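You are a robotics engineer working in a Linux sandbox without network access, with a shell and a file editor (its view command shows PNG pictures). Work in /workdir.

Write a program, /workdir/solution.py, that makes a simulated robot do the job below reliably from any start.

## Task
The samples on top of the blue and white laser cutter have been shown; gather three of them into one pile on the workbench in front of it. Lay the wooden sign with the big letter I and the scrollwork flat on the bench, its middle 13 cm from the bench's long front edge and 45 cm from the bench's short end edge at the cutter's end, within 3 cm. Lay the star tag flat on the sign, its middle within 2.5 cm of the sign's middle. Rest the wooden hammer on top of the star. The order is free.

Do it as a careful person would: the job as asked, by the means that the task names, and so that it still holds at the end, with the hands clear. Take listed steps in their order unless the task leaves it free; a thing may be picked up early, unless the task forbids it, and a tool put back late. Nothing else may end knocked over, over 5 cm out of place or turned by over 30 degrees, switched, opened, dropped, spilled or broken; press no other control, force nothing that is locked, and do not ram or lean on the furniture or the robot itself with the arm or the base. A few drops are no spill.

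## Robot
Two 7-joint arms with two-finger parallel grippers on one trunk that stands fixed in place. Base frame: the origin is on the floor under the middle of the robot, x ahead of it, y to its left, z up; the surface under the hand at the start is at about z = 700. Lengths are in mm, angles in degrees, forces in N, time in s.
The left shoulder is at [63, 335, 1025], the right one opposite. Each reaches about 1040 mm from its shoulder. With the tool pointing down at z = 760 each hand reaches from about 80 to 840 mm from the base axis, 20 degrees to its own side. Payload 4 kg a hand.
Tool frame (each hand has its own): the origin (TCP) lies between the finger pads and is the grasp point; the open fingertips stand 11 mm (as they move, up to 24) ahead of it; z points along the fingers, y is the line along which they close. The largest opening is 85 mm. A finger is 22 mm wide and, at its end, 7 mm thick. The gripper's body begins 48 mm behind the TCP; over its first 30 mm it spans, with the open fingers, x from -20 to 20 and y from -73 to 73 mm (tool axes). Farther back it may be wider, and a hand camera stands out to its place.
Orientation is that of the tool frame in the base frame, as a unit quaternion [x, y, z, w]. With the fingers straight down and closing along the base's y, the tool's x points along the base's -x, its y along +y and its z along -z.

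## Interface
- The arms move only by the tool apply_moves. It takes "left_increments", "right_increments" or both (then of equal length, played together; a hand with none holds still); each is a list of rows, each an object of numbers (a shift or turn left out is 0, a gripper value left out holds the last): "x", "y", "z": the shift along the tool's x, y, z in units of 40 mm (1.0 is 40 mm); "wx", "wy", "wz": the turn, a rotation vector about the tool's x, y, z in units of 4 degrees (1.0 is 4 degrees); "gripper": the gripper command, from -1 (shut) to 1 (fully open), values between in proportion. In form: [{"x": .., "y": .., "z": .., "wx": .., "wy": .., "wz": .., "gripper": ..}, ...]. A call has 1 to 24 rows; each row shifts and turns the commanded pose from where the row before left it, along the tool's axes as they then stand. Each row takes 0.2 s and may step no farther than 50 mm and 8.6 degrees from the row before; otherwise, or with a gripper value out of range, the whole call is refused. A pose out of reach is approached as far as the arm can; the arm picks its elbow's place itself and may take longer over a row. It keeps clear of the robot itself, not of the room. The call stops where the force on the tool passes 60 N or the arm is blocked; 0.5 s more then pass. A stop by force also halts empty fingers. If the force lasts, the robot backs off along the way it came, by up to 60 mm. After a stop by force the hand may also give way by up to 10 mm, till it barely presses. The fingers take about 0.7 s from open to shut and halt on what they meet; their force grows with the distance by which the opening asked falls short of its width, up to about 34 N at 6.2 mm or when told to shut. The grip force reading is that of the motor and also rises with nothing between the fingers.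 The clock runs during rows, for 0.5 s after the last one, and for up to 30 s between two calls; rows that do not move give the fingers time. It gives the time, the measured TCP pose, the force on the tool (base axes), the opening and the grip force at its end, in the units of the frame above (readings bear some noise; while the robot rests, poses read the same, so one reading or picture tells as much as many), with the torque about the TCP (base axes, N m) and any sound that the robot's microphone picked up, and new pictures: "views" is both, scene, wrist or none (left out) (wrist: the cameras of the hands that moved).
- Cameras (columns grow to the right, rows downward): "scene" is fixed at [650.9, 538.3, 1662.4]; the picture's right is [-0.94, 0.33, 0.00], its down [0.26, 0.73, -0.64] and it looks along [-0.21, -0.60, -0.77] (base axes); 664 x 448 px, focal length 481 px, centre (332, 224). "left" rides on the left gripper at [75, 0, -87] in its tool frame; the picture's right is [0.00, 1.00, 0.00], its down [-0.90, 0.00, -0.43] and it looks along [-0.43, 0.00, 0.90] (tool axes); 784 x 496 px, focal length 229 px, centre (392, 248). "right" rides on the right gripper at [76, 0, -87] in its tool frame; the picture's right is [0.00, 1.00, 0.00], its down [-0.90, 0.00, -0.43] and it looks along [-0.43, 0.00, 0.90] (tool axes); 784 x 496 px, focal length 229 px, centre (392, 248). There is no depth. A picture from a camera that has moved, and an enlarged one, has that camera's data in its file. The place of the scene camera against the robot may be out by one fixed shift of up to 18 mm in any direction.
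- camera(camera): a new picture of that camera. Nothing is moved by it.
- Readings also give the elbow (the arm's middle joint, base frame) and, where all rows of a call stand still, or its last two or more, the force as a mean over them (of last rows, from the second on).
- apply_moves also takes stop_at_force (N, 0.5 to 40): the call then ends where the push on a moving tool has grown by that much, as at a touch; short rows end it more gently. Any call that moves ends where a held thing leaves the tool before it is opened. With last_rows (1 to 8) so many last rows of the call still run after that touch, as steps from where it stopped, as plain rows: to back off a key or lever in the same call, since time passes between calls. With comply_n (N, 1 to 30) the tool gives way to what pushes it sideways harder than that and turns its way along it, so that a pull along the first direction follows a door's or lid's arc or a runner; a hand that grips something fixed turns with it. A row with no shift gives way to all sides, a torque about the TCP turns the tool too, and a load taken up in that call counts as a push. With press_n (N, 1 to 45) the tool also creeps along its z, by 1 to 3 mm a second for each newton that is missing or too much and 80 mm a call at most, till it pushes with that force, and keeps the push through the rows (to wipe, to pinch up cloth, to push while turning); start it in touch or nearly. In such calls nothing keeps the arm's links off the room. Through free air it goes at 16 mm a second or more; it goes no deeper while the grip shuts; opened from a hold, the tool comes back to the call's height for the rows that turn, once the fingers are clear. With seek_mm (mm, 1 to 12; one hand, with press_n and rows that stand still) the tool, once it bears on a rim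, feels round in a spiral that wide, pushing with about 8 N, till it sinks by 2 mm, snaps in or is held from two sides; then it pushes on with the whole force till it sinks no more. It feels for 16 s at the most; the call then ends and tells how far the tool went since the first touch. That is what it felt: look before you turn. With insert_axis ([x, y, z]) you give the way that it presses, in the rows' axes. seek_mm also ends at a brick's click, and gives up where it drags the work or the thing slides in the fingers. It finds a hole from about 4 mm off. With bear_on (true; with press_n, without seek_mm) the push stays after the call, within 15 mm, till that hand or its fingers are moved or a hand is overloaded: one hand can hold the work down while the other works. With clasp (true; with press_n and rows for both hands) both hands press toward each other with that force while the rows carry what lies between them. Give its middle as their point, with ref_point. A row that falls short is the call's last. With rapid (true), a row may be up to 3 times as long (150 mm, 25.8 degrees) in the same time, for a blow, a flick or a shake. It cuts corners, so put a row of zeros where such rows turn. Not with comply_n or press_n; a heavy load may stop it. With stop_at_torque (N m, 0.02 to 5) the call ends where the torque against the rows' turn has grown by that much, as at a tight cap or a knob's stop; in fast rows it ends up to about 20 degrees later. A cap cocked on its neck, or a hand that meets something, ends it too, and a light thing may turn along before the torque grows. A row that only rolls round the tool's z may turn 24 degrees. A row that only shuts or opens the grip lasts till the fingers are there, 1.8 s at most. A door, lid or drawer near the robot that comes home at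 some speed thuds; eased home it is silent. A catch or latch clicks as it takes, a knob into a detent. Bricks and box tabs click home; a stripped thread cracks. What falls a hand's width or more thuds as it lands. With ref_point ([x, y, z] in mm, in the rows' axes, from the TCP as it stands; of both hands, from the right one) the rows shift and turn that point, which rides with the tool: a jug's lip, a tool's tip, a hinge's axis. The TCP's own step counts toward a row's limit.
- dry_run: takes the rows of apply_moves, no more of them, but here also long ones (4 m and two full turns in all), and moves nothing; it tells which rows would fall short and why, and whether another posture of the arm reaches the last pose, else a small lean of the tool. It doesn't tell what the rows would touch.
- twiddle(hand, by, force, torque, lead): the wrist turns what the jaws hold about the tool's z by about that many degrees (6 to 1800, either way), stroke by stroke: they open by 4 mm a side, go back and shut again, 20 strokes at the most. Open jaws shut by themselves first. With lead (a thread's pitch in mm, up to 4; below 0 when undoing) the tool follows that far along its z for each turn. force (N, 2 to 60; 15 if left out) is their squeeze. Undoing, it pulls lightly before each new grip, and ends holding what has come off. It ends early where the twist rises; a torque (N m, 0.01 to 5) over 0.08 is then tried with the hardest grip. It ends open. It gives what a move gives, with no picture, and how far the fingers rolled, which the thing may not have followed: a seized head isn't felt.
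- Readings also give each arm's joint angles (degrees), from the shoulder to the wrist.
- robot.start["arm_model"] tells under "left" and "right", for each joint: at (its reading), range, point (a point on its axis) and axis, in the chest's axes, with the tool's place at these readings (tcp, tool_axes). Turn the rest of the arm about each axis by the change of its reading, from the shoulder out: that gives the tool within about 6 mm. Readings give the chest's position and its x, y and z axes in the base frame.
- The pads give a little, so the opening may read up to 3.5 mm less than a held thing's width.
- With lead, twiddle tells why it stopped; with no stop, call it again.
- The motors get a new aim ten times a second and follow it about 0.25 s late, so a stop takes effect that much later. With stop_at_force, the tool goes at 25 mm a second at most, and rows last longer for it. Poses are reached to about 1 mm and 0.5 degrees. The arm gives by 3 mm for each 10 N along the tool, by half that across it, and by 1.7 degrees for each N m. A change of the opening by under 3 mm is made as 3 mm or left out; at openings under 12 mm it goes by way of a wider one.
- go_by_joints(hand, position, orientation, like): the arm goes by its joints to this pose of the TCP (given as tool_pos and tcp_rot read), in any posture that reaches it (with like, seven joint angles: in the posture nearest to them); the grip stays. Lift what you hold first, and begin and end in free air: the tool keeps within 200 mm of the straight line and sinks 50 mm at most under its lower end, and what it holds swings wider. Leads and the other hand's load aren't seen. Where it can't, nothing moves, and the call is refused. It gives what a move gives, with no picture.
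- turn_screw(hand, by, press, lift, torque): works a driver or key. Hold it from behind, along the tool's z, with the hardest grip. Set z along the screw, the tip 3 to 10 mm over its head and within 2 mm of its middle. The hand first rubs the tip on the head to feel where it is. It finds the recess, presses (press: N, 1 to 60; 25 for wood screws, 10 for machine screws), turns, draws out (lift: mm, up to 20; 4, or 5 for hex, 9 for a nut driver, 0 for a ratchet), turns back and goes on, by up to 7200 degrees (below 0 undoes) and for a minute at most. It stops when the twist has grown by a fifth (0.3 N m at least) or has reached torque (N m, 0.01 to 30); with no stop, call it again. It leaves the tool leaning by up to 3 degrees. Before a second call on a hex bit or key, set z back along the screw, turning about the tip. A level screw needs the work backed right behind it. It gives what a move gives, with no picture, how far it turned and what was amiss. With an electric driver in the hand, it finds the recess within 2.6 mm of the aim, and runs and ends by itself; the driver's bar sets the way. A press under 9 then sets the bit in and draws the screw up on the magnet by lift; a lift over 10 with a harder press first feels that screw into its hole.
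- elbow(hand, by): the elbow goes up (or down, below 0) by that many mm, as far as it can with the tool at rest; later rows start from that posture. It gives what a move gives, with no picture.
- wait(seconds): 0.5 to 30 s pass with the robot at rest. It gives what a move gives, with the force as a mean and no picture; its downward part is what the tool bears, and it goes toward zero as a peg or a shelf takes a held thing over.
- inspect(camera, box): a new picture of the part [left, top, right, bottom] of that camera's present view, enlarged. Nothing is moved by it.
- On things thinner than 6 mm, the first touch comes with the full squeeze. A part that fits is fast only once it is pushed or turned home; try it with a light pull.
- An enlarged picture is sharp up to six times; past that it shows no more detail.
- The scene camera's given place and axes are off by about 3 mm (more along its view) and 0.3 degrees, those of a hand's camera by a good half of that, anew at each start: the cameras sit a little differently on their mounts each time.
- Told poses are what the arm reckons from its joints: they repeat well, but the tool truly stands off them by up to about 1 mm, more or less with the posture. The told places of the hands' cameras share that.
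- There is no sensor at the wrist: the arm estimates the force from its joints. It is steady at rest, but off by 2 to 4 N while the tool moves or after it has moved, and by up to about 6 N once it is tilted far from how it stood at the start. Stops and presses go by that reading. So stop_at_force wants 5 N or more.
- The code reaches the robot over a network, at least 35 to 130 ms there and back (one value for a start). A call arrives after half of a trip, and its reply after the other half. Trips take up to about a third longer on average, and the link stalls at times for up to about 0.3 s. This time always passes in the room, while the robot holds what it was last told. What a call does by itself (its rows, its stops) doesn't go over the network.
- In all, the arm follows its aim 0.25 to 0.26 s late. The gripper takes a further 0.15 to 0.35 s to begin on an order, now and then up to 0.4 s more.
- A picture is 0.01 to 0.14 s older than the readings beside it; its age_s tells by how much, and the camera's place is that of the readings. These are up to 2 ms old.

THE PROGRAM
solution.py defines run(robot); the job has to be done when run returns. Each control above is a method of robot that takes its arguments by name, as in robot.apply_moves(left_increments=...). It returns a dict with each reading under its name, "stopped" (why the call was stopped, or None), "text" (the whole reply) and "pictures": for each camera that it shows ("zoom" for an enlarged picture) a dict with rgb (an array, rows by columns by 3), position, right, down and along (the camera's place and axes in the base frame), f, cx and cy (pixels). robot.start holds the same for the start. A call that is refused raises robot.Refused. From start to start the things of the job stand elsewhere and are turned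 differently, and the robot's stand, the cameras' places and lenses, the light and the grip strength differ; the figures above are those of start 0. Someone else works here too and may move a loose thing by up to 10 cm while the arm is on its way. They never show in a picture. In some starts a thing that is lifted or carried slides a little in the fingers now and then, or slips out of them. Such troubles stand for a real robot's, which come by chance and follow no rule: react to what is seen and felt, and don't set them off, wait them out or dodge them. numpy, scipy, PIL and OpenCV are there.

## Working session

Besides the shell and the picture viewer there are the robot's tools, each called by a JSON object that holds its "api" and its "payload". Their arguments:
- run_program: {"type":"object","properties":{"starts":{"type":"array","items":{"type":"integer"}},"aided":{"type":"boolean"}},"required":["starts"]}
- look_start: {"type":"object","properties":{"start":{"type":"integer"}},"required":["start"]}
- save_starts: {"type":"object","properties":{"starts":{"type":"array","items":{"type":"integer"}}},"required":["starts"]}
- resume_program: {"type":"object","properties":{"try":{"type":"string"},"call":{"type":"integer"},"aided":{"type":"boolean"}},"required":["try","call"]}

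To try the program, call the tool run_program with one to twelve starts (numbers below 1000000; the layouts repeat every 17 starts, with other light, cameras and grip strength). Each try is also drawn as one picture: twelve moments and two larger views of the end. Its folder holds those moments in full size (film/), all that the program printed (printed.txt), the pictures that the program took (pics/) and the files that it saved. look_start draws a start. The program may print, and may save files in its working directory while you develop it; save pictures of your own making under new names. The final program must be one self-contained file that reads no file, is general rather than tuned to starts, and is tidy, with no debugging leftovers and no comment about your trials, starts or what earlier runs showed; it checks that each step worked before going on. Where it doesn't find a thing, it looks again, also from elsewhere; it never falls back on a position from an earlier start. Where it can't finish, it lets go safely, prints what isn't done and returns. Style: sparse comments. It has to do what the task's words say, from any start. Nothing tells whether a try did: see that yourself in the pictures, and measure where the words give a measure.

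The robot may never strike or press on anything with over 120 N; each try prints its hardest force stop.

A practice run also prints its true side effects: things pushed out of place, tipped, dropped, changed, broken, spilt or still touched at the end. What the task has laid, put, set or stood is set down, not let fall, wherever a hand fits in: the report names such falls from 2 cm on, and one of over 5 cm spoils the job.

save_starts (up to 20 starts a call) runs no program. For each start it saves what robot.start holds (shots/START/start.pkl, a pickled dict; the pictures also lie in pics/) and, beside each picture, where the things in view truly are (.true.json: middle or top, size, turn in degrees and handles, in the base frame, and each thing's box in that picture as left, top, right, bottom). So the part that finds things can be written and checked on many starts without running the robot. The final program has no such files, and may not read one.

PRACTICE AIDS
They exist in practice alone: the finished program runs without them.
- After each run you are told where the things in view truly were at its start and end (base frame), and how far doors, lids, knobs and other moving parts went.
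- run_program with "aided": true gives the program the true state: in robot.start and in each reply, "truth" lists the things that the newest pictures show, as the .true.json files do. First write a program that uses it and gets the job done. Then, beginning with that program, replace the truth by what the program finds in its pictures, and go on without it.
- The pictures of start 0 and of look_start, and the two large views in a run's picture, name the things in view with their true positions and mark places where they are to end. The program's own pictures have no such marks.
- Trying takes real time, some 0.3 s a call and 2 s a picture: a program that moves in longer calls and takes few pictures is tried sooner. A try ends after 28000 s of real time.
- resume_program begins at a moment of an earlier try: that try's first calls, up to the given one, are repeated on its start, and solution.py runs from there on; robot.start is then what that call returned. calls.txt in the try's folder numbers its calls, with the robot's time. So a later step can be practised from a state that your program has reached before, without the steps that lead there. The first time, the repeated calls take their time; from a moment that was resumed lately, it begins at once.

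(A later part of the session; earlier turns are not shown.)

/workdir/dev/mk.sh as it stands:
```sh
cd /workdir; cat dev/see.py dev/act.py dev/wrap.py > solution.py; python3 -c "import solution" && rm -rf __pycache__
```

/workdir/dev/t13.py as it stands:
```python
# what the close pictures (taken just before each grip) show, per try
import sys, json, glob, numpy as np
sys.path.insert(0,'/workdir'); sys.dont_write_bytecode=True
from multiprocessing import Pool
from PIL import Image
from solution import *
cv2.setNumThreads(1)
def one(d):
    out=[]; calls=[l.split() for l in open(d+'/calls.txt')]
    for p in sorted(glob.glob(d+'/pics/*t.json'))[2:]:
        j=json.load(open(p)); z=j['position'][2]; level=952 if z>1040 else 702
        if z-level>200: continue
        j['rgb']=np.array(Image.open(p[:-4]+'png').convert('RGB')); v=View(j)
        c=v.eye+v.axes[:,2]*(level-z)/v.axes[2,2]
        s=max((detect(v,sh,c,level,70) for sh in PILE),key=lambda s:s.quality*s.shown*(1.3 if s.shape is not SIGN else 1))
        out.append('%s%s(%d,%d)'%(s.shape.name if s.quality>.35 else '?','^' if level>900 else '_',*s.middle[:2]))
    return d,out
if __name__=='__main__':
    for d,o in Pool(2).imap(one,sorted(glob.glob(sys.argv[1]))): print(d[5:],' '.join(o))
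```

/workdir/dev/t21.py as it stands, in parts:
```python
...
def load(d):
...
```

{"api": "run_program", "payload": {"starts": [83,84,85,86,87,88,89,90,91,92,93,94]}}

```text
start 83: the program ran to its end; ended at 190 s after 114 calls; force stops 0; side effects: none; picture: runs/042_start83/film.png
truly, at the start (base frame, mm): monogram sign middle [722.0, 126.0, 951.0], turned -90.0 degrees; bench front top [410.0, -570.0, 700.0], turned -90.0 degrees; star tag middle [701.0, -174.0, 951.0], turned -90.0 degrees; wooden hammer middle [858.0, 319.0, 959.0], turned 162.0 degrees; laser power switch middle [690.0, -273.0, 952.0], turned to 11.0 degrees (shut -11.0, open 11.0); beam ready key middle [727.0, -239.0, 954.0], slid to -0.0 (shut 0.0, open 3.0)
truly, at the end (base frame, mm): monogram sign middle [408.0, 145.0, 701.0], turned -51.0 degrees; bench front top [410.0, -570.0, 700.0], turned -90.0 degrees; star tag middle [409.0, 138.0, 704.0], turned -84.0 degrees; wooden hammer middle [420.0, 154.0, 715.0], turned -177.0 degrees; laser power switch middle [690.0, -273.0, 952.0], turned to 11.0 degrees (shut -11.0, open 11.0); tube current knob middle [765.0, -289.0, 959.0], turned to 81.0 degrees (shut 0.0, open 270.0); design dial middle [600.0, -710.0, 749.0], turned to 50.0 degrees (shut 0.0, open 100.0); start key middle [598.0, -767.0, 740.0], slid to -0.0 (shut 0.0, open 3.0); console lead middle [567.0, -335.0, 703.0]; stop key middle [598.0, -805.0, 740.0], slid to -0.0 (shut 0.0, open 3.0)
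truly, parts that move: laser power switch turns from -11 (shut) to 11 (open) degrees: 11 at the start, 11 to 11 on the way, 11 at the end; beam ready key slides from 0 (shut) to 3 (open) mm: -0 at the start, -0 to -0 on the way, -0 at the end; test pulse key slides from 0 (shut) to 3 (open) mm: -0 at the start, -0 to -0 on the way, -0 at the end; tube current knob turns from 0 (shut) to 270 (open) degrees: 81 at the start, 81 to 81 on the way, 81 at the end; design dial turns from 0 (shut) to 100 (open) degrees: 50 at the start, 50 to 50 on the way, 50 at the end; start key slides from 0 (shut) to 3 (open) mm: -0 at the start, -0 to -0 on the way, -0 at the end; stop key slides from 0 (shut) to 3 (open) mm: -0 at the start, -0 to -0 on the way, -0 at the end; laser lid turns from 0 (shut) to 100 (open) degrees: -0 at the start, -0 to -0 on the way, -0 at the end
The pile is complete.

start 84: the program ran to its end; ended at 147 s after 83 calls; force stops 0; side effects: none; picture: runs/042_start84/film.png
truly, at the start (base frame, mm): monogram sign middle [719.0, 49.0, 951.0], turned -90.0 degrees; bench front top [360.0, -620.0, 700.0], turned -90.0 degrees; star tag middle [651.0, -224.0, 951.0], turned -90.0 degrees; wooden hammer middle [652.0, 224.0, 959.0], turned 165.0 degrees; laser power switch middle [640.0, -323.0, 952.0], turned to 11.0 degrees (shut -11.0, open 11.0); beam ready key middle [677.0, -289.0, 954.0], slid to -0.0 (shut 0.0, open 3.0); pumpkin tag middle [740.0, -125.0, 951.0], turned -90.0 degrees; spider cutout middle [748.0, -109.0, 957.0], turned -36.0 degrees; spider cutout middle [747.0, -113.0, 954.0], turned -38.0 degrees; laser lid middle [722.0, 103.0, 945.0], turned to -0.0 degrees (shut 0.0, open 100.0); test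 pulse key middle [677.0, -337.0, 954.0], slid to -0.0 (shut 0.0, open 3.0); tube current knob middle [715.0, -339.0, 959.0], turned to 81.0 degrees (shut 0.0, open 270.0); heart tag middle [787.0, -242.0, 960.0], turned -90.0 degrees; heart tag middle [789.0, -236.0, 957.0], turned -87.0 degrees; heart tag middle [789.0, -236.0, 954.0], turned -87.0 degrees; heart tag middle [790.0, -236.0, 951.0], turned -87.0 degrees
truly, at the end (base frame, mm): monogram sign middle [360.0, 100.0, 701.0], turned -53.0 degrees; bench front top [360.0, -620.0, 700.0], turned -90.0 degrees; star tag middle [361.0, 91.0, 704.0], turned -120.0 degrees; wooden hammer middle [368.0, 115.0, 715.0], turned -143.0 degrees; laser power switch middle [640.0, -323.0, 952.0], turned to 11.0 degrees (shut -11.0, open 11.0); test pulse key middle [677.0, -337.0, 954.0], slid to -0.0 (shut 0.0, open 3.0); tube current knob middle [715.0, -339.0, 959.0], turned to 81.0 degrees (shut 0.0, open 270.0); beam ready key middle [677.0, -289.0, 954.0], slid to -0.0 (shut 0.0, open 3.0); design dial middle [550.0, -760.0, 749.0], turned to 50.0 degrees (shut 0.0, open 100.0); console lead middle [517.0, -385.0, 703.0]; heart tag middle [787.0, -242.0, 960.0], turned -90.0 degrees; start key middle [548.0, -817.0, 740.0], slid to -0.0 (shut 0.0, open 3.0); heart tag middle [789.0, -236.0, 957.0], turned -87.0 degrees
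truly, parts that move: laser power switch turns from -11 (shut) to 11 (open) degrees: 11 at the start, 11 to 11 on the way, 11 at the end; beam ready key slides from 0 (shut) to 3 (open) mm: -0 at the start, -0 to -0 on the way, -0 at the end; laser lid turns from 0 (shut) to 100 (open) degrees: -0 at the start, -0 to -0 on the way, -0 at the end; test pulse key slides from 0 (shut) to 3 (open) mm: -0 at the start, -0 to -0 on the way, -0 at the end; tube current knob turns from 0 (shut) to 270 (open) degrees: 81 at the start, 81 to 81 on the way, 81 at the end; design dial turns from 0 (shut) to 100 (open) degrees: 50 at the start, 50 to 50 on the way, 50 at the end; start key slides from 0 (shut) to 3 (open) mm: -0 at the start, -0 to -0 on the way, -0 at the end
The pile is complete.

start 85: the program ran to its end; ended at 155 s after 86 calls; force stops 0; side effects: none; picture: runs/042_start85/film.png
truly, at the start (base frame, mm): monogram sign middle [719.0, 49.0, 951.0], turned -90.0 degrees; bench front top [360.0, -620.0, 700.0], turned -90.0 degrees; star tag middle [651.0, -224.0, 951.0], turned -90.0 degrees; wooden hammer middle [700.0, 221.0, 959.0], turned 29.0 degrees; laser power switch middle [640.0, -323.0, 952.0], turned to 11.0 degrees (shut -11.0, open 11.0); beam ready key middle [677.0, -289.0, 954.0], slid to -0.0 (shut 0.0, open 3.0); pumpkin tag middle [740.0, -125.0, 951.0], turned -90.0 degrees; spider cutout middle [748.0, -109.0, 957.0], turned -36.0 degrees; spider cutout middle [747.0, -113.0, 954.0], turned -38.0 degrees; test pulse key middle [677.0, -337.0, 954.0], slid to -0.0 (shut 0.0, open 3.0); laser lid middle [722.0, 103.0, 945.0], turned to -0.0 degrees (shut 0.0, open 100.0); tube current knob middle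 [715.0, -339.0, 959.0], turned to 81.0 degrees (shut 0.0, open 270.0); heart tag middle [787.0, -242.0, 960.0], turned -90.0 degrees; heart tag middle [789.0, -236.0, 957.0], turned -87.0 degrees; heart tag middle [789.0, -236.0, 954.0], turned -87.0 degrees; heart tag middle [790.0, -236.0, 951.0], turned -87.0 degrees
truly, at the end (base frame, mm): monogram sign middle [363.0, 100.0, 701.0], turned -54.0 degrees; bench front top [360.0, -620.0, 700.0], turned -90.0 degrees; star tag middle [362.0, 104.0, 704.0], turned 23.0 degrees; wooden hammer middle [371.0, 113.0, 715.0], turned -144.0 degrees; laser power switch middle [640.0, -323.0, 952.0], turned to 11.0 degrees (shut -11.0, open 11.0); test pulse key middle [677.0, -337.0, 954.0], slid to -0.0 (shut 0.0, open 3.0); tube current knob middle [715.0, -339.0, 959.0], turned to 81.0 degrees (shut 0.0, open 270.0); beam ready key middle [677.0, -289.0, 954.0], slid to -0.0 (shut 0.0, open 3.0); design dial middle [550.0, -760.0, 749.0], turned to 50.0 degrees (shut 0.0, open 100.0); white string middle [539.0, 397.0, 701.0]; console lead middle [517.0, -385.0, 703.0]; plywood pumpkin face middle [905.0, -355.0, 1041.0], turned -99.0 degrees; heart tag middle [787.0, -242.0, 960.0], turned -90.0 degrees; pumpkin face cutout middle [906.0, -353.0, 1033.0], turned -98.0 degrees; pumpkin face cutout middle [906.0, -353.0, 1030.0], turned -98.0 degrees; pumpkin face cutout middle [906.0, -353.0, 1027.0], turned -97.0 degrees
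truly, parts that move: laser power switch turns from -11 (shut) to 11 (open) degrees: 11 at the start, 11 to 11 on the way, 11 at the end; beam ready key slides from 0 (shut) to 3 (open) mm: -0 at the start, -0 to -0 on the way, -0 at the end; test pulse key slides from 0 (shut) to 3 (open) mm: -0 at the start, -0 to -0 on the way, -0 at the end; laser lid turns from 0 (shut) to 100 (open) degrees: -0 at the start, -0 to -0 on the way, -0 at the end; tube current knob turns from 0 (shut) to 270 (open) degrees: 81 at the start, 81 to 81 on the way, 81 at the end; design dial turns from 0 (shut) to 100 (open) degrees: 50 at the start, 50 to 50 on the way, 50 at the end
The pile is complete.

start 86: the program ran to its end; ended at 218 s after 124 calls; force stops 0; side effects: none; picture: runs/042_start86/film.png
truly, at the start (base frame, mm): monogram sign middle [769.0, 49.0, 951.0], turned -90.0 degrees; bench front top [410.0, -620.0, 700.0], turned -90.0 degrees; star tag middle [701.0, -224.0, 951.0], turned -90.0 degrees; wooden hammer middle [775.0, 279.0, 959.0], turned -15.0 degrees; laser power switch middle [690.0, -323.0, 952.0], turned to 11.0 degrees (shut -11.0, open 11.0)
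truly, at the end (base frame, mm): monogram sign middle [406.0, 91.0, 701.0], turned -51.0 degrees; bench front top [410.0, -620.0, 700.0], turned -90.0 degrees; star tag middle [408.0, 100.0, 704.0], turned 12.0 degrees; wooden hammer middle [407.0, 114.0, 715.0], turned -87.0 degrees; laser power switch middle [690.0, -323.0, 952.0], turned to 11.0 degrees (shut -11.0, open 11.0); test pulse key middle [727.0, -337.0, 954.0], slid to -0.0 (shut 0.0, open 3.0); tube current knob middle [765.0, -339.0, 959.0], turned to 81.0 degrees (shut 0.0, open 270.0); beam ready key middle [727.0, -289.0, 954.0], slid to -0.0 (shut 0.0, open 3.0); design dial middle [600.0, -760.0, 749.0], turned to 50.0 degrees (shut 0.0, open 100.0); console lead middle [567.0, -385.0, 703.0]; start key middle [598.0, -817.0, 740.0], slid to -0.0 (shut 0.0, open 3.0)
truly, parts that move: laser power switch turns from -11 (shut) to 11 (open) degrees: 11 at the start, 11 to 11 on the way, 11 at the end; test pulse key slides from 0 (shut) to 3 (open) mm: -0 at the start, -0 to -0 on the way, -0 at the end; tube current knob turns from 0 (shut) to 270 (open) degrees: 81 at the start, 81 to 81 on the way, 81 at the end; beam ready key slides from 0 (shut) to 3 (open) mm: -0 at the start, -0 to -0 on the way, -0 at the end; design dial turns from 0 (shut) to 100 (open) degrees: 50 at the start, 50 to 50 on the way, 50 at the end; start key slides from 0 (shut) to 3 (open) mm: -0 at the start, -0 to -0 on the way, -0 at the end; laser lid turns from 0 (shut) to 100 (open) degrees: -0 at the start, -0 to -0 on the way, -0 at the end
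The pile is complete.

start 87: the program ran to its end; ended at 162 s after 88 calls; force stops 0; side effects: none; picture: runs/042_start87/film.png
truly, at the start (base frame, mm): monogram sign middle [669.0, -1.0, 951.0], turned -90.0 degrees; bench front top [310.0, -670.0, 700.0], turned -90.0 degrees; star tag middle [601.0, -274.0, 951.0], turned -90.0 degrees; wooden hammer middle [640.0, 188.0, 959.0], turned 11.0 degrees; laser lid middle [672.0, 53.0, 945.0], turned to -0.0 degrees (shut 0.0, open 100.0); pumpkin tag middle [690.0, -175.0, 951.0], turned -90.0 degrees; laser power switch middle [590.0, -373.0, 952.0], turned to 11.0 degrees (shut -11.0, open 11.0); beam ready key middle [626.0, -339.0, 954.0], slid to -0.0 (shut 0.0, open 3.0); spider cutout middle [698.0, -159.0, 957.0], turned -36.0 degrees; spider cutout middle [697.0, -163.0, 954.0], turned -38.0 degrees; test pulse key middle [627.0, -387.0, 954.0], slid to -0.0 (shut 0.0, open 3.0)
truly, at the end (base frame, mm): monogram sign middle [308.0, 42.0, 701.0], turned -50.0 degrees; bench front top [310.0, -670.0, 700.0], turned -90.0 degrees; star tag middle [312.0, 36.0, 704.0], turned -132.0 degrees; wooden hammer middle [290.0, 36.0, 715.0], turned -12.0 degrees; laser power switch middle [590.0, -373.0, 952.0], turned to 11.0 degrees (shut -11.0, open 11.0); test pulse key middle [627.0, -387.0, 954.0], slid to -0.0 (shut 0.0, open 3.0); tube current knob middle [664.0, -389.0, 959.0], turned to 81.0 degrees (shut 0.0, open 270.0); beam ready key middle [626.0, -339.0, 954.0], slid to -0.0 (shut 0.0, open 3.0); ammeter needle middle [670.0, -331.0, 953.0], turned to 0.0 degrees (shut 0.0, open 84.0); plywood pumpkin face middle [855.0, -405.0, 1041.0], turned -99.0 degrees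; heart tag middle [737.0, -292.0, 960.0], turned -90.0 degrees; pumpkin face cutout middle [856.0, -403.0, 1030.0], turned -98.0 degrees; pumpkin face cutout middle [856.0, -399.0, 1038.0], turned -98.0 degrees; pumpkin face cutout middle [856.0, -403.0, 1027.0], turned -97.0 degrees; pumpkin face cutout middle [856.0, -399.0, 1036.0], turned -98.0 degrees; pumpkin face cutout middle [856.0, -403.0, 1024.0], turned -98.0 degrees
truly, parts that move: laser lid turns from 0 (shut) to 100 (open) degrees: -0 at the start, -0 to -0 on the way, -0 at the end; laser power switch turns from -11 (shut) to 11 (open) degrees: 11 at the start, 11 to 11 on the way, 11 at the end; beam ready key slides from 0 (shut) to 3 (open) mm: -0 at the start, -0 to -0 on the way, -0 at the end; test pulse key slides from 0 (shut) to 3 (open) mm: -0 at the start, -0 to -0 on the way, -0 at the end; tube current knob turns from 0 (shut) to 270 (open) degrees: 81 at the start, 81 to 81 on the way, 81 at the end; ammeter needle turns from 0 (shut) to 84 (open) degrees: 0 at the start, 0 to 0 on the way, 0 at the end
The pile is complete.

start 88: the program ran to its end; ended at 146 s after 84 calls; force stops 0; side effects: none; picture: runs/042_start88/film.png
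truly, at the start (base frame, mm): monogram sign middle [669.0, 99.0, 951.0], turned -90.0 degrees; bench front top [310.0, -570.0, 700.0], turned -90.0 degrees; star tag middle [601.0, -174.0, 951.0], turned -90.0 degrees; wooden hammer middle [626.0, 317.0, 959.0], turned 105.0 degrees; laser power switch middle [590.0, -273.0, 952.0], turned to 11.0 degrees (shut -11.0, open 11.0); beam ready key middle [627.0, -239.0, 954.0], slid to -0.0 (shut 0.0, open 3.0); test pulse key middle [627.0, -287.0, 954.0], slid to -0.0 (shut 0.0, open 3.0); pumpkin tag middle [690.0, -75.0, 951.0], turned -90.0 degrees; spider cutout middle [698.0, -59.0, 957.0], turned -36.0 degrees; spider cutout middle [697.0, -63.0, 954.0], turned -38.0 degrees; tube current knob middle [665.0, -289.0, 959.0], turned to 81.0 degrees (shut 0.0, open 270.0); laser lid middle [672.0, 153.0, 945.0], turned to -0.0 degrees (shut 0.0, open 100.0)
truly, at the end (base frame, mm): monogram sign middle [311.0, 154.0, 701.0], turned -67.0 degrees; bench front top [310.0, -570.0, 700.0], turned -90.0 degrees; star tag middle [313.0, 146.0, 704.0], turned -132.0 degrees; wooden hammer middle [307.0, 134.0, 715.0], turned 61.0 degrees; test pulse key middle [627.0, -287.0, 954.0], slid to -0.0 (shut 0.0, open 3.0); laser power switch middle [590.0, -273.0, 952.0], turned to 11.0 degrees (shut -11.0, open 11.0); tube current knob middle [665.0, -289.0, 959.0], turned to 81.0 degrees (shut 0.0, open 270.0); beam ready key middle [627.0, -239.0, 954.0], slid to -0.0 (shut 0.0, open 3.0); design dial middle [500.0, -710.0, 749.0], turned to 50.0 degrees (shut 0.0, open 100.0); start key middle [498.0, -767.0, 740.0], slid to -0.0 (shut 0.0, open 3.0); stop key middle [498.0, -805.0, 740.0], slid to -0.0 (shut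 0.0, open 3.0); coin middle [650.0, -695.0, 701.0], turned -90.0 degrees; console lead middle [467.0, -335.0, 703.0]; heart tag middle [737.0, -192.0, 960.0], turned -90.0 degrees; laser lid middle [672.0, 153.0, 945.0], turned to -0.0 degrees (shut 0.0, open 100.0); heart tag middle [739.0, -186.0, 957.0], turned -87.0 degrees
truly, parts that move: laser power switch turns from -11 (shut) to 11 (open) degrees: 11 at the start, 11 to 11 on the way, 11 at the end; beam ready key slides from 0 (shut) to 3 (open) mm: -0 at the start, -0 to -0 on the way, -0 at the end; test pulse key slides from 0 (shut) to 3 (open) mm: -0 at the start, -0 to -0 on the way, -0 at the end; tube current knob turns from 0 (shut) to 270 (open) degrees: 81 at the start, 81 to 81 on the way, 81 at the end; laser lid turns from 0 (shut) to 100 (open) degrees: -0 at the start, -0 to -0 on the way, -0 at the end; design dial turns from 0 (shut) to 100 (open) degrees: 50 at the start, 50 to 50 on the way, 50 at the end; pump switch turns from -11 (shut) to 11 (open) degrees: -11 at the start, -11 to -11 on the way, -11 at the end; start key slides from 0 (shut) to 3 (open) mm: -0 at the start, -0 to -0 on the way, -0 at the end
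The pile is complete.

start 89: the program ran to its end; ended at 154 s after 84 calls; force stops 0; side effects: none; picture: runs/042_start89/film.png
truly, at the start (base frame, mm): monogram sign middle [719.0, 49.0, 951.0], turned -90.0 degrees; bench front top [360.0, -620.0, 700.0], turned -90.0 degrees; star tag middle [651.0, -224.0, 951.0], turned -90.0 degrees; wooden hammer middle [657.0, 253.0, 959.0], turned 39.0 degrees; laser power switch middle [640.0, -323.0, 952.0], turned to 11.0 degrees (shut -11.0, open 11.0); beam ready key middle [677.0, -289.0, 954.0], slid to -0.0 (shut 0.0, open 3.0); pumpkin tag middle [740.0, -125.0, 951.0], turned -90.0 degrees; test pulse key middle [677.0, -337.0, 954.0], slid to -0.0 (shut 0.0, open 3.0); spider cutout middle [748.0, -109.0, 957.0], turned -36.0 degrees; spider cutout middle [747.0, -113.0, 954.0], turned -38.0 degrees; tube current knob middle [715.0, -339.0, 959.0], turned to 81.0 degrees (shut 0.0, open 270.0); heart tag middle [787.0, -242.0, 960.0], turned -90.0 degrees; heart tag middle [789.0, -236.0, 957.0], turned -87.0 degrees; heart tag middle [789.0, -236.0, 954.0], turned -87.0 degrees; heart tag middle [790.0, -236.0, 951.0], turned -87.0 degrees; laser lid middle [722.0, 103.0, 945.0], turned to -0.0 degrees (shut 0.0, open 100.0)
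truly, at the end (base frame, mm): monogram sign middle [358.0, 97.0, 701.0], turned -53.0 degrees; bench front top [360.0, -620.0, 700.0], turned -90.0 degrees; star tag middle [363.0, 92.0, 704.0], turned -121.0 degrees; wooden hammer middle [344.0, 89.0, 715.0], turned 1.0 degrees; laser power switch middle [640.0, -323.0, 952.0], turned to 11.0 degrees (shut -11.0, open 11.0); test pulse key middle [677.0, -337.0, 954.0], slid to -0.0 (shut 0.0, open 3.0); tube current knob middle [715.0, -339.0, 959.0], turned to 81.0 degrees (shut 0.0, open 270.0); beam ready key middle [677.0, -289.0, 954.0], slid to -0.0 (shut 0.0, open 3.0); design dial middle [550.0, -760.0, 749.0], turned to 50.0 degrees (shut 0.0, open 100.0); console lead middle [517.0, -385.0, 703.0]; heart tag middle [787.0, -242.0, 960.0], turned -90.0 degrees; start key middle [548.0, -817.0, 740.0], slid to -0.0 (shut 0.0, open 3.0); heart tag middle [789.0, -236.0, 957.0], turned -87.0 degrees
truly, parts that move: laser power switch turns from -11 (shut) to 11 (open) degrees: 11 at the start, 11 to 11 on the way, 11 at the end; beam ready key slides from 0 (shut) to 3 (open) mm: -0 at the start, -0 to -0 on the way, -0 at the end; test pulse key slides from 0 (shut) to 3 (open) mm: -0 at the start, -0 to -0 on the way, -0 at the end; tube current knob turns from 0 (shut) to 270 (open) degrees: 81 at the start, 81 to 81 on the way, 81 at the end; laser lid turns from 0 (shut) to 100 (open) degrees: -0 at the start, -0 to -0 on the way, -0 at the end; design dial turns from 0 (shut) to 100 (open) degrees: 50 at the start, 50 to 50 on the way, 50 at the end; start key slides from 0 (shut) to 3 (open) mm: -0 at the start, -0 to -0 on the way, -0 at the end
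The pile is complete.

start 90: the program ran to its end; ended at 147 s after 83 calls; force stops 0; side effects: none; picture: runs/042_start90/film.png
truly, at the start (base frame, mm): monogram sign middle [719.0, 49.0, 951.0], turned -90.0 degrees; bench front top [360.0, -620.0, 700.0], turned -90.0 degrees; star tag middle [651.0, -224.0, 951.0], turned -90.0 degrees; wooden hammer middle [740.0, 255.0, 959.0], turned -103.0 degrees; laser power switch middle [640.0, -323.0, 952.0], turned to 11.0 degrees (shut -11.0, open 11.0); beam ready key middle [677.0, -289.0, 954.0], slid to -0.0 (shut 0.0, open 3.0); pumpkin tag middle [740.0, -125.0, 951.0], turned -90.0 degrees; spider cutout middle [748.0, -109.0, 957.0], turned -36.0 degrees; spider cutout middle [747.0, -113.0, 954.0], turned -38.0 degrees; test pulse key middle [677.0, -337.0, 954.0], slid to -0.0 (shut 0.0, open 3.0); tube current knob middle [715.0, -339.0, 959.0], turned to 81.0 degrees (shut 0.0, open 270.0); laser lid middle [722.0, 103.0, 945.0], turned to -0.0 degrees (shut 0.0, open 100.0); heart tag middle [787.0, -242.0, 960.0], turned -90.0 degrees; heart tag middle [789.0, -236.0, 957.0], turned -87.0 degrees; heart tag middle [789.0, -236.0, 954.0], turned -87.0 degrees; heart tag middle [790.0, -236.0, 951.0], turned -87.0 degrees
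truly, at the end (base frame, mm): monogram sign middle [362.0, 101.0, 701.0], turned -53.0 degrees; bench front top [360.0, -620.0, 700.0], turned -90.0 degrees; star tag middle [365.0, 94.0, 704.0], turned -121.0 degrees; wooden hammer middle [365.0, 117.0, 715.0], turned -132.0 degrees; laser power switch middle [640.0, -323.0, 952.0], turned to 11.0 degrees (shut -11.0, open 11.0); test pulse key middle [677.0, -337.0, 954.0], slid to -0.0 (shut 0.0, open 3.0); tube current knob middle [715.0, -339.0, 959.0], turned to 81.0 degrees (shut 0.0, open 270.0); beam ready key middle [677.0, -289.0, 954.0], slid to -0.0 (shut 0.0, open 3.0); design dial middle [550.0, -760.0, 749.0], turned to 50.0 degrees (shut 0.0, open 100.0); white string middle [539.0, 397.0, 701.0]; console lead middle [517.0, -385.0, 703.0]; plywood pumpkin face middle [905.0, -355.0, 1041.0], turned -99.0 degrees; heart tag middle [787.0, -242.0, 960.0], turned -90.0 degrees; pumpkin face cutout middle [906.0, -349.0, 1038.0], turned -98.0 degrees; pumpkin face cutout middle [906.0, -349.0, 1036.0], turned -98.0 degrees; pumpkin face cutout middle [906.0, -352.0, 1018.0], turned -97.0 degrees
truly, parts that move: laser power switch turns from -11 (shut) to 11 (open) degrees: 11 at the start, 11 to 11 on the way, 11 at the end; beam ready key slides from 0 (shut) to 3 (open) mm: -0 at the start, -0 to -0 on the way, -0 at the end; test pulse key slides from 0 (shut) to 3 (open) mm: -0 at the start, -0 to -0 on the way, -0 at the end; tube current knob turns from 0 (shut) to 270 (open) degrees: 81 at the start, 81 to 81 on the way, 81 at the end; laser lid turns from 0 (shut) to 100 (open) degrees: -0 at the start, -0 to -0 on the way, -0 at the end; design dial turns from 0 (shut) to 100 (open) degrees: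 50 at the start, 50 to 50 on the way, 50 at the end
The pile is complete.

start 91: the program ran to its end; ended at 195 s after 109 calls; force stops 0; side effects: none; picture: runs/042_start91/film.png
truly, at the start (base frame, mm): monogram sign middle [719.0, 99.0, 951.0], turned -90.0 degrees; bench front top [360.0, -570.0, 700.0], turned -90.0 degrees; star tag middle [651.0, -174.0, 951.0], turned -90.0 degrees; wooden hammer middle [706.0, 308.0, 959.0], turned -46.0 degrees; laser power switch middle [640.0, -273.0, 952.0], turned to 11.0 degrees (shut -11.0, open 11.0); beam ready key middle [677.0, -239.0, 954.0], slid to -0.0 (shut 0.0, open 3.0); pumpkin tag middle [740.0, -75.0, 951.0], turned -90.0 degrees; spider cutout middle [748.0, -59.0, 957.0], turned -36.0 degrees; spider cutout middle [747.0, -63.0, 954.0], turned -38.0 degrees
truly, at the end (base frame, mm): monogram sign middle [360.0, 150.0, 701.0], turned -26.0 degrees; bench front top [360.0, -570.0, 700.0], turned -90.0 degrees; star tag middle [357.0, 155.0, 704.0], turned 24.0 degrees; wooden hammer middle [363.0, 164.0, 715.0], turned -132.0 degrees; laser power switch middle [640.0, -273.0, 952.0], turned to 11.0 degrees (shut -11.0, open 11.0); test pulse key middle [677.0, -287.0, 954.0], slid to -0.0 (shut 0.0, open 3.0); tube current knob middle [715.0, -289.0, 959.0], turned to 81.0 degrees (shut 0.0, open 270.0); design dial middle [550.0, -710.0, 749.0], turned to 50.0 degrees (shut 0.0, open 100.0); white string middle [539.0, 447.0, 701.0]; start key middle [548.0, -767.0, 740.0], slid to -0.0 (shut 0.0, open 3.0); stop key middle [548.0, -805.0, 740.0], slid to -0.0 (shut 0.0, open 3.0); console lead middle [517.0, -335.0, 703.0]; pump switch middle [802.0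, -771.0, 839.0], turned to -11.0 degrees (shut -11.0, open 11.0); coin middle [700.0, -695.0, 701.0], turned -90.0 degrees
truly, parts that move: laser power switch turns from -11 (shut) to 11 (open) degrees: 11 at the start, 11 to 11 on the way, 11 at the end; beam ready key slides from 0 (shut) to 3 (open) mm: -0 at the start, -0 to -0 on the way, -0 at the end; tube current knob turns from 0 (shut) to 270 (open) degrees: 81 at the start, 81 to 81 on the way, 81 at the end; design dial turns from 0 (shut) to 100 (open) degrees: 50 at the start, 50 to 50 on the way, 50 at the end; start key slides from 0 (shut) to 3 (open) mm: -0 at the start, -0 to -0 on the way, -0 at the end; stop key slides from 0 (shut) to 3 (open) mm: -0 at the start, -0 to -0 on the way, -0 at the end; pump switch turns from -11 (shut) to 11 (open) degrees: -11 at the start, -11 to -11 on the way, -11 at the end; laser lid turns from 0 (shut) to 100 (open) degrees: -0 at the start, -0 to -0 on the way, -0 at the end
The pile is complete.

start 92: the program ran to its end; ended at 191 s after 112 calls; force stops 0; side effects: none; picture: runs/042_start92/film.png
truly, at the start (base frame, mm): monogram sign middle [719.0, 49.0, 951.0], turned -90.0 degrees; bench front top [360.0, -620.0, 700.0], turned -90.0 degrees; star tag middle [651.0, -224.0, 951.0], turned -90.0 degrees; wooden hammer middle [676.0, 260.0, 959.0], turned 91.0 degrees; pumpkin tag middle [740.0, -125.0, 951.0], turned -90.0 degrees; laser power switch middle [640.0, -323.0, 952.0], turned to 11.0 degrees (shut -11.0, open 11.0); beam ready key middle [677.0, -289.0, 954.0], slid to -0.0 (shut 0.0, open 3.0); spider cutout middle [748.0, -109.0, 957.0], turned -36.0 degrees; spider cutout middle [747.0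, -113.0, 954.0], turned -38.0 degrees; laser lid middle [722.0, 103.0, 945.0], turned to -0.0 degrees (shut 0.0, open 100.0); tube current knob middle [715.0, -339.0, 959.0], turned to 81.0 degrees (shut 0.0, open 270.0); heart tag middle [787.0, -242.0, 960.0], turned -90.0 degrees; heart tag middle [789.0, -236.0, 957.0], turned -87.0 degrees; heart tag middle [789.0, -236.0, 954.0], turned -87.0 degrees; heart tag middle [790.0, -236.0, 951.0], turned -87.0 degrees; board scrap middle [535.0, -182.0, 701.0], turned -90.0 degrees
truly, at the end (base frame, mm): monogram sign middle [359.0, 90.0, 701.0], turned -49.0 degrees; bench front top [360.0, -620.0, 700.0], turned -90.0 degrees; star tag middle [359.0, 94.0, 704.0], turned 36.0 degrees; wooden hammer middle [368.0, 72.0, 715.0], turned 85.0 degrees; laser power switch middle [640.0, -323.0, 952.0], turned to 11.0 degrees (shut -11.0, open 11.0); tube current knob middle [715.0, -339.0, 959.0], turned to 81.0 degrees (shut 0.0, open 270.0); beam ready key middle [677.0, -289.0, 954.0], slid to -0.0 (shut 0.0, open 3.0); design dial middle [550.0, -760.0, 749.0], turned to 50.0 degrees (shut 0.0, open 100.0); white string middle [539.0, 397.0, 701.0]; console lead middle [517.0, -385.0, 703.0]; plywood pumpkin face middle [905.0, -355.0, 1041.0], turned -99.0 degrees; heart tag middle [787.0, -242.0, 960.0], turned -90.0 degrees; pumpkin face cutout middle [906.0, -353.0, 1030.0], turned -98.0 degrees; pumpkin face cutout middle [906.0, -353.0, 1027.0], turned -97.0 degrees; pumpkin face cutout middle [906.0, -349.0, 1038.0], turned -98.0 degrees; pumpkin face cutout middle [906.0, -353.0, 1024.0], turned -98.0 degrees
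truly, parts that move: laser power switch turns from -11 (shut) to 11 (open) degrees: 11 at the start, 11 to 11 on the way, 11 at the end; beam ready key slides from 0 (shut) to 3 (open) mm: -0 at the start, -0 to -0 on the way, -0 at the end; laser lid turns from 0 (shut) to 100 (open) degrees: -0 at the start, -0 to -0 on the way, -0 at the end; tube current knob turns from 0 (shut) to 270 (open) degrees: 81 at the start, 81 to 81 on the way, 81 at the end; design dial turns from 0 (shut) to 100 (open) degrees: 50 at the start, 50 to 50 on the way, 50 at the end; test pulse key slides from 0 (shut) to 3 (open) mm: -0 at the start, -0 to -0 on the way, -0 at the end; ammeter needle turns from 0 (shut) to 84 (open) degrees: 0 at the start, 0 to 0 on the way, 0 at the end
The pile is complete.

start 93: the program ran to its end; ended at 155 s after 87 calls; force stops 0; side effects: none; picture: runs/042_start93/film.png
truly, at the start (base frame, mm): monogram sign middle [719.0, 49.0, 951.0], turned -90.0 degrees; bench front top [360.0, -620.0, 700.0], turned -90.0 degrees; star tag middle [651.0, -224.0, 951.0], turned -90.0 degrees; wooden hammer middle [708.0, 252.0, 959.0], turned 56.0 degrees; laser power switch middle [640.0, -323.0, 952.0], turned to 11.0 degrees (shut -11.0, open 11.0); beam ready key middle [677.0, -289.0, 954.0], slid to -0.0 (shut 0.0, open 3.0); pumpkin tag middle [740.0, -125.0, 951.0], turned -90.0 degrees; spider cutout middle [748.0, -109.0, 957.0], turned -36.0 degrees; spider cutout middle [747.0, -113.0, 954.0], turned -38.0 degrees; test pulse key middle [677.0, -337.0, 954.0], slid to -0.0 (shut 0.0, open 3.0)
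truly, at the end (base frame, mm): monogram sign middle [360.0, 98.0, 701.0], turned -54.0 degrees; bench front top [360.0, -620.0, 700.0], turned -90.0 degrees; star tag middle [360.0, 105.0, 704.0], turned 24.0 degrees; wooden hammer middle [368.0, 111.0, 715.0], turned -144.0 degrees; laser power switch middle [640.0, -323.0, 952.0], turned to 11.0 degrees (shut -11.0, open 11.0); test pulse key middle [677.0, -337.0, 954.0], slid to -0.0 (shut 0.0, open 3.0); tube current knob middle [715.0, -339.0, 959.0], turned to 81.0 degrees (shut 0.0, open 270.0); beam ready key middle [677.0, -289.0, 954.0], slid to -0.0 (shut 0.0, open 3.0); design dial middle [550.0, -760.0, 749.0], turned to 50.0 degrees (shut 0.0, open 100.0); white string middle [539.0, 397.0, 701.0]; console lead middle [517.0, -385.0, 703.0]; plywood pumpkin face middle [905.0, -355.0, 1041.0], turned -99.0 degrees; heart tag middle [787.0, -242.0, 960.0], turned -90.0 degrees; pumpkin face cutout middle [906.0, -353.0, 1033.0], turned -98.0 degrees; pumpkin face cutout middle [906.0, -353.0, 1030.0], turned -98.0 degrees; pumpkin face cutout middle [906.0, -353.0, 1027.0], turned -97.0 degrees
truly, parts that move: laser power switch turns from -11 (shut) to 11 (open) degrees: 11 at the start, 11 to 11 on the way, 11 at the end; beam ready key slides from 0 (shut) to 3 (open) mm: -0 at the start, -0 to -0 on the way, -0 at the end; test pulse key slides from 0 (shut) to 3 (open) mm: -0 at the start, -0 to -0 on the way, -0 at the end; tube current knob turns from 0 (shut) to 270 (open) degrees: 81 at the start, 81 to 81 on the way, 81 at the end; design dial turns from 0 (shut) to 100 (open) degrees: 50 at the start, 50 to 50 on the way, 50 at the end; laser lid turns from 0 (shut) to 100 (open) degrees: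 -0 at the start, -0 to -0 on the way, -0 at the end
The pile is complete.

start 94: the program ran to its end; ended at 164 s after 93 calls; force stops 0; side effects: none; picture: runs/042_start94/film.png
truly, at the start (base frame, mm): monogram sign middle [769.0, 49.0, 951.0], turned -90.0 degrees; bench front top [410.0, -620.0, 700.0], turned -90.0 degrees; star tag middle [701.0, -224.0, 951.0], turned -90.0 degrees; wooden hammer middle [726.0, 198.0, 959.0], turned 164.0 degrees; laser power switch middle [690.0, -323.0, 952.0], turned to 11.0 degrees (shut -11.0, open 11.0); beam ready key middle [727.0, -289.0, 954.0], slid to -0.0 (shut 0.0, open 3.0); test pulse key middle [727.0, -337.0, 954.0], slid to -0.0 (shut 0.0, open 3.0); pumpkin tag middle [790.0, -125.0, 951.0], turned -90.0 degrees; spider cutout middle [798.0, -109.0, 957.0], turned -36.0 degrees; spider cutout middle [797.0, -113.0, 954.0], turned -38.0 degrees; tube current knob middle [765.0, -339.0, 959.0], turned to 81.0 degrees (shut 0.0, open 270.0); laser lid middle [772.0, 103.0, 945.0], turned to -0.0 degrees (shut 0.0, open 100.0)
truly, at the end (base frame, mm): monogram sign middle [412.0, 95.0, 701.0], turned -51.0 degrees; bench front top [410.0, -620.0, 700.0], turned -90.0 degrees; star tag middle [412.0, 99.0, 704.0], turned 12.0 degrees; wooden hammer middle [409.0, 75.0, 715.0], turned 61.0 degrees; laser power switch middle [690.0, -323.0, 952.0], turned to 11.0 degrees (shut -11.0, open 11.0); test pulse key middle [727.0, -337.0, 954.0], slid to -0.0 (shut 0.0, open 3.0); tube current knob middle [765.0, -339.0, 959.0], turned to 81.0 degrees (shut 0.0, open 270.0); beam ready key middle [727.0, -289.0, 954.0], slid to -0.0 (shut 0.0, open 3.0); design dial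 middle [600.0, -760.0, 749.0], turned to 50.0 degrees (shut 0.0, open 100.0); console lead middle [567.0, -385.0, 703.0]; start key middle [598.0, -817.0, 740.0], slid to -0.0 (shut 0.0, open 3.0)
truly, parts that move: laser power switch turns from -11 (shut) to 11 (open) degrees: 11 at the start, 11 to 11 on the way, 11 at the end; beam ready key slides from 0 (shut) to 3 (open) mm: -0 at the start, -0 to -0 on the way, -0 at the end; test pulse key slides from 0 (shut) to 3 (open) mm: -0 at the start, -0 to -0 on the way, -0 at the end; tube current knob turns from 0 (shut) to 270 (open) degrees: 81 at the start, 81 to 81 on the way, 81 at the end; laser lid turns from 0 (shut) to 100 (open) degrees: -0 at the start, -0 to -0 on the way, -0 at the end; design dial turns from 0 (shut) to 100 (open) degrees: 50 at the start, 50 to 50 on the way, 50 at the end; start key slides from 0 (shut) to 3 (open) mm: -0 at the start, -0 to -0 on the way, -0 at the end
The pile is complete.
```

```bash
cd /workdir && cp solution.py dev/final_v4.py && cp dev/see.py dev/see_v4.py && cp dev/act.py dev/act_v4.py && python3 dev/t13.py 'runs/042_*'
```

```text
042_start83 sign^(721,127) star^(694,-172) star_(393,-69) star_(369,-109) hammer^(852,312)
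042_start84 sign^(719,48) star^(643,-221) hammer^(648,217)
042_start85 sign^(719,46) star^(644,-220) hammer^(696,224)
042_start86 ?^(744,50) ?^(746,56) star^(693,-222) hammer^(782,286) hammer^(775,288)
042_start87 sign^(671,0) star^(595,-271) hammer^(639,195)
042_start88 sign^(669,97) star^(593,-172) hammer^(617,313)
042_start89 sign^(719,46) star^(642,-221) hammer^(654,258)
042_start90 sign^(718,48) star^(641,-220) hammer^(744,254)
042_start91 sign^(720,100) sign_(351,139) star^(642,-172) hammer^(713,312)
042_start92 sign^(719,46) star^(644,-219) star^(631,-221) hammer^(622,199) hammer^(618,200)
042_start93 sign^(719,50) star^(643,-219) hammer^(701,257)
042_start94 sign^(768,48) star^(696,-219) hammer^(780,251) hammer^(781,252)
```

View /workdir/runs/042_start86/film.png

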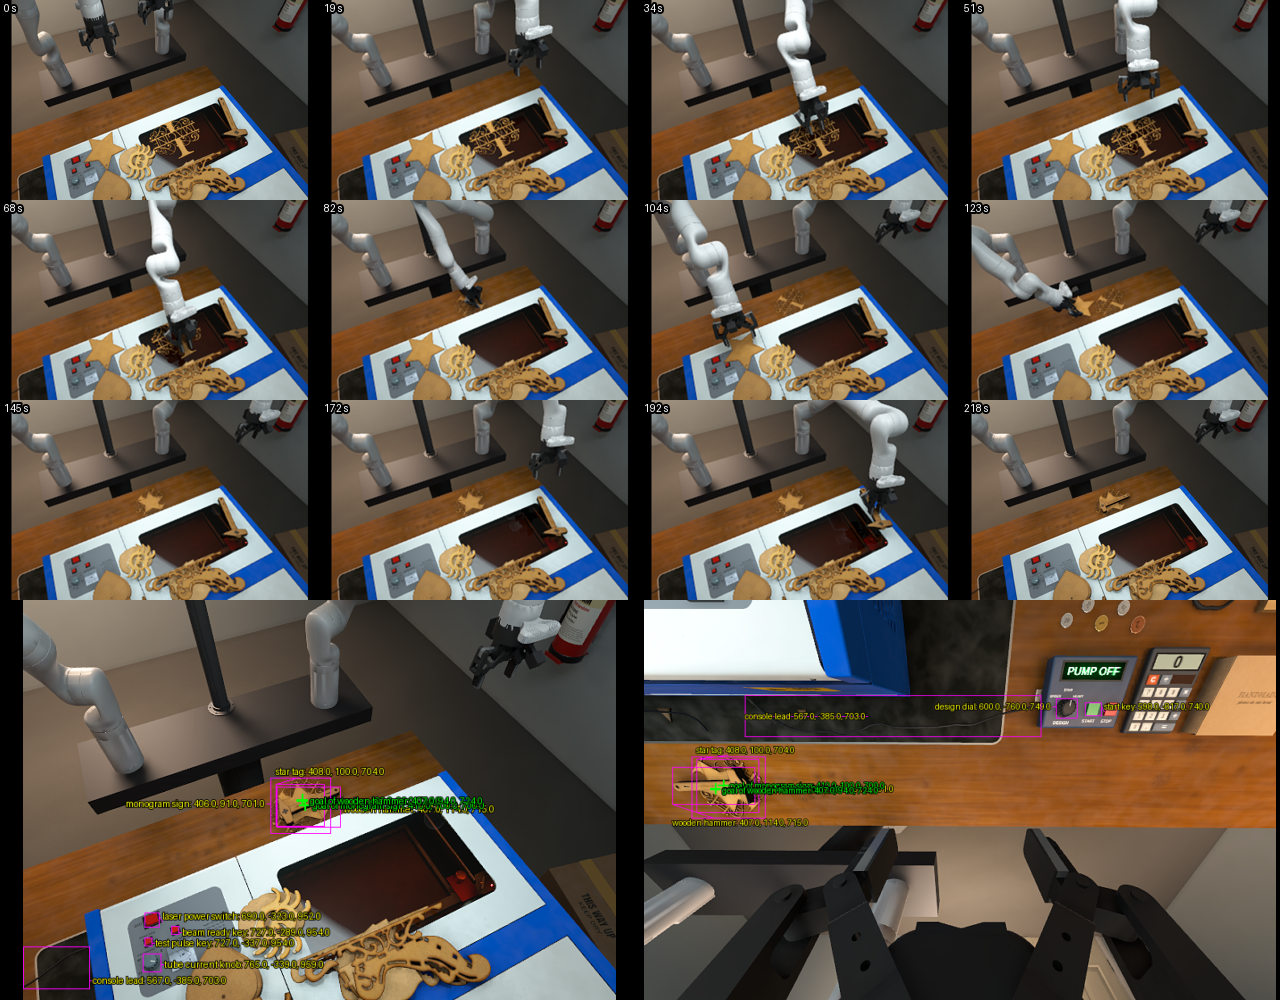

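```bash
cd /workdir && ls runs/042_start86/pics/*.png | tr '\n' ' '; python3 - <<'EOF'
import glob,json
from PIL import Image
ps=[p for p in sorted(glob.glob('runs/042_start86/pics/*t.png'))[2:] if json.load(open(p[:-3]+'json'))['position'][2] in range(0) or 1040<json.load(open(p[:-3]+'json'))['position'][2]<1152]
print(ps)
ps=[ps[0],ps[1],ps[-2],ps[-1]]
W=Image.new('RGB',(1568,992))
for i,p in enumerate(ps): W.paste(Image.open(p),(i%2*784,i//2*496))
W.save('view/x.png')
EOF
```

```text
runs/042_start86/pics/000_left.png runs/042_start86/pics/000_right.png runs/042_start86/pics/000_scene.png runs/042_start86/pics/007_left.png runs/042_start86/pics/011_left.png runs/042_start86/pics/016_left.png runs/042_start86/pics/035_left.png runs/042_start86/pics/040_left.png runs/042_start86/pics/065_left.png runs/042_start86/pics/073_right.png runs/042_start86/pics/096_right.png runs/042_start86/pics/104_left.png runs/042_start86/pics/122_left.png runs/042_start86/pics/126_left.png runs/042_start86/pics/149_left.png ['runs/042_start86/pics/016_left.png', 'runs/042_start86/pics/040_left.png', 'runs/042_start86/pics/073_right.png', 'runs/042_start86/pics/104_left.png', 'runs/042_start86/pics/126_left.png']
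```

View /workdir/view/x.png

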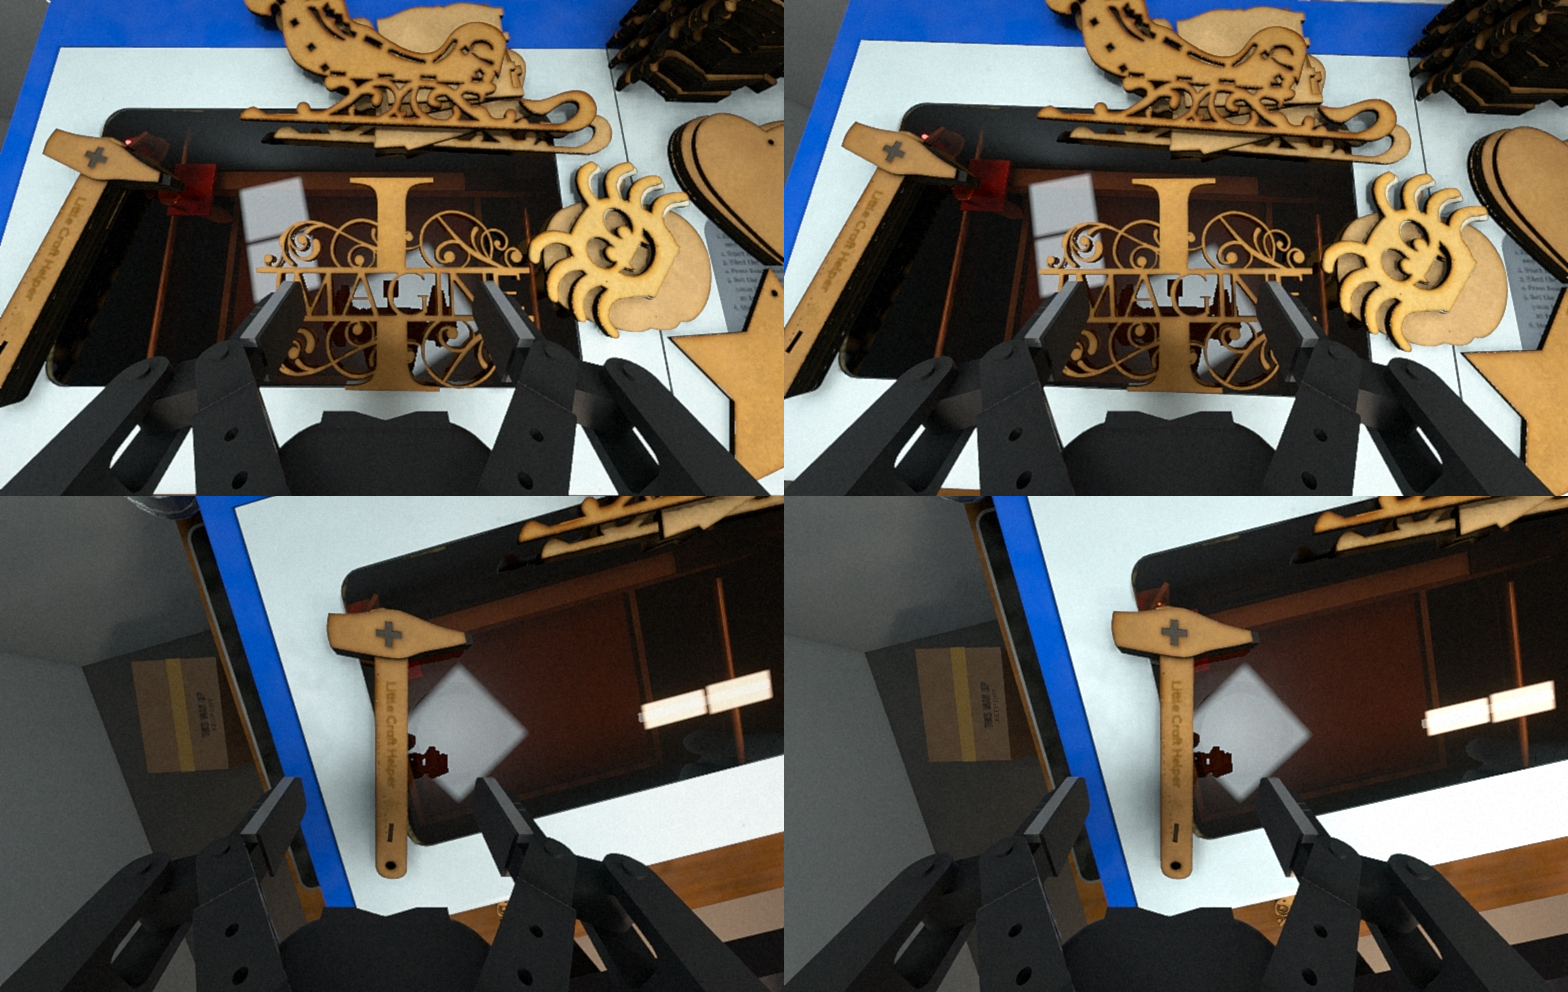

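```bash
cd /workdir && sh dev/mk.sh && wc -l solution.py
```

```text
1347 solution.py
```

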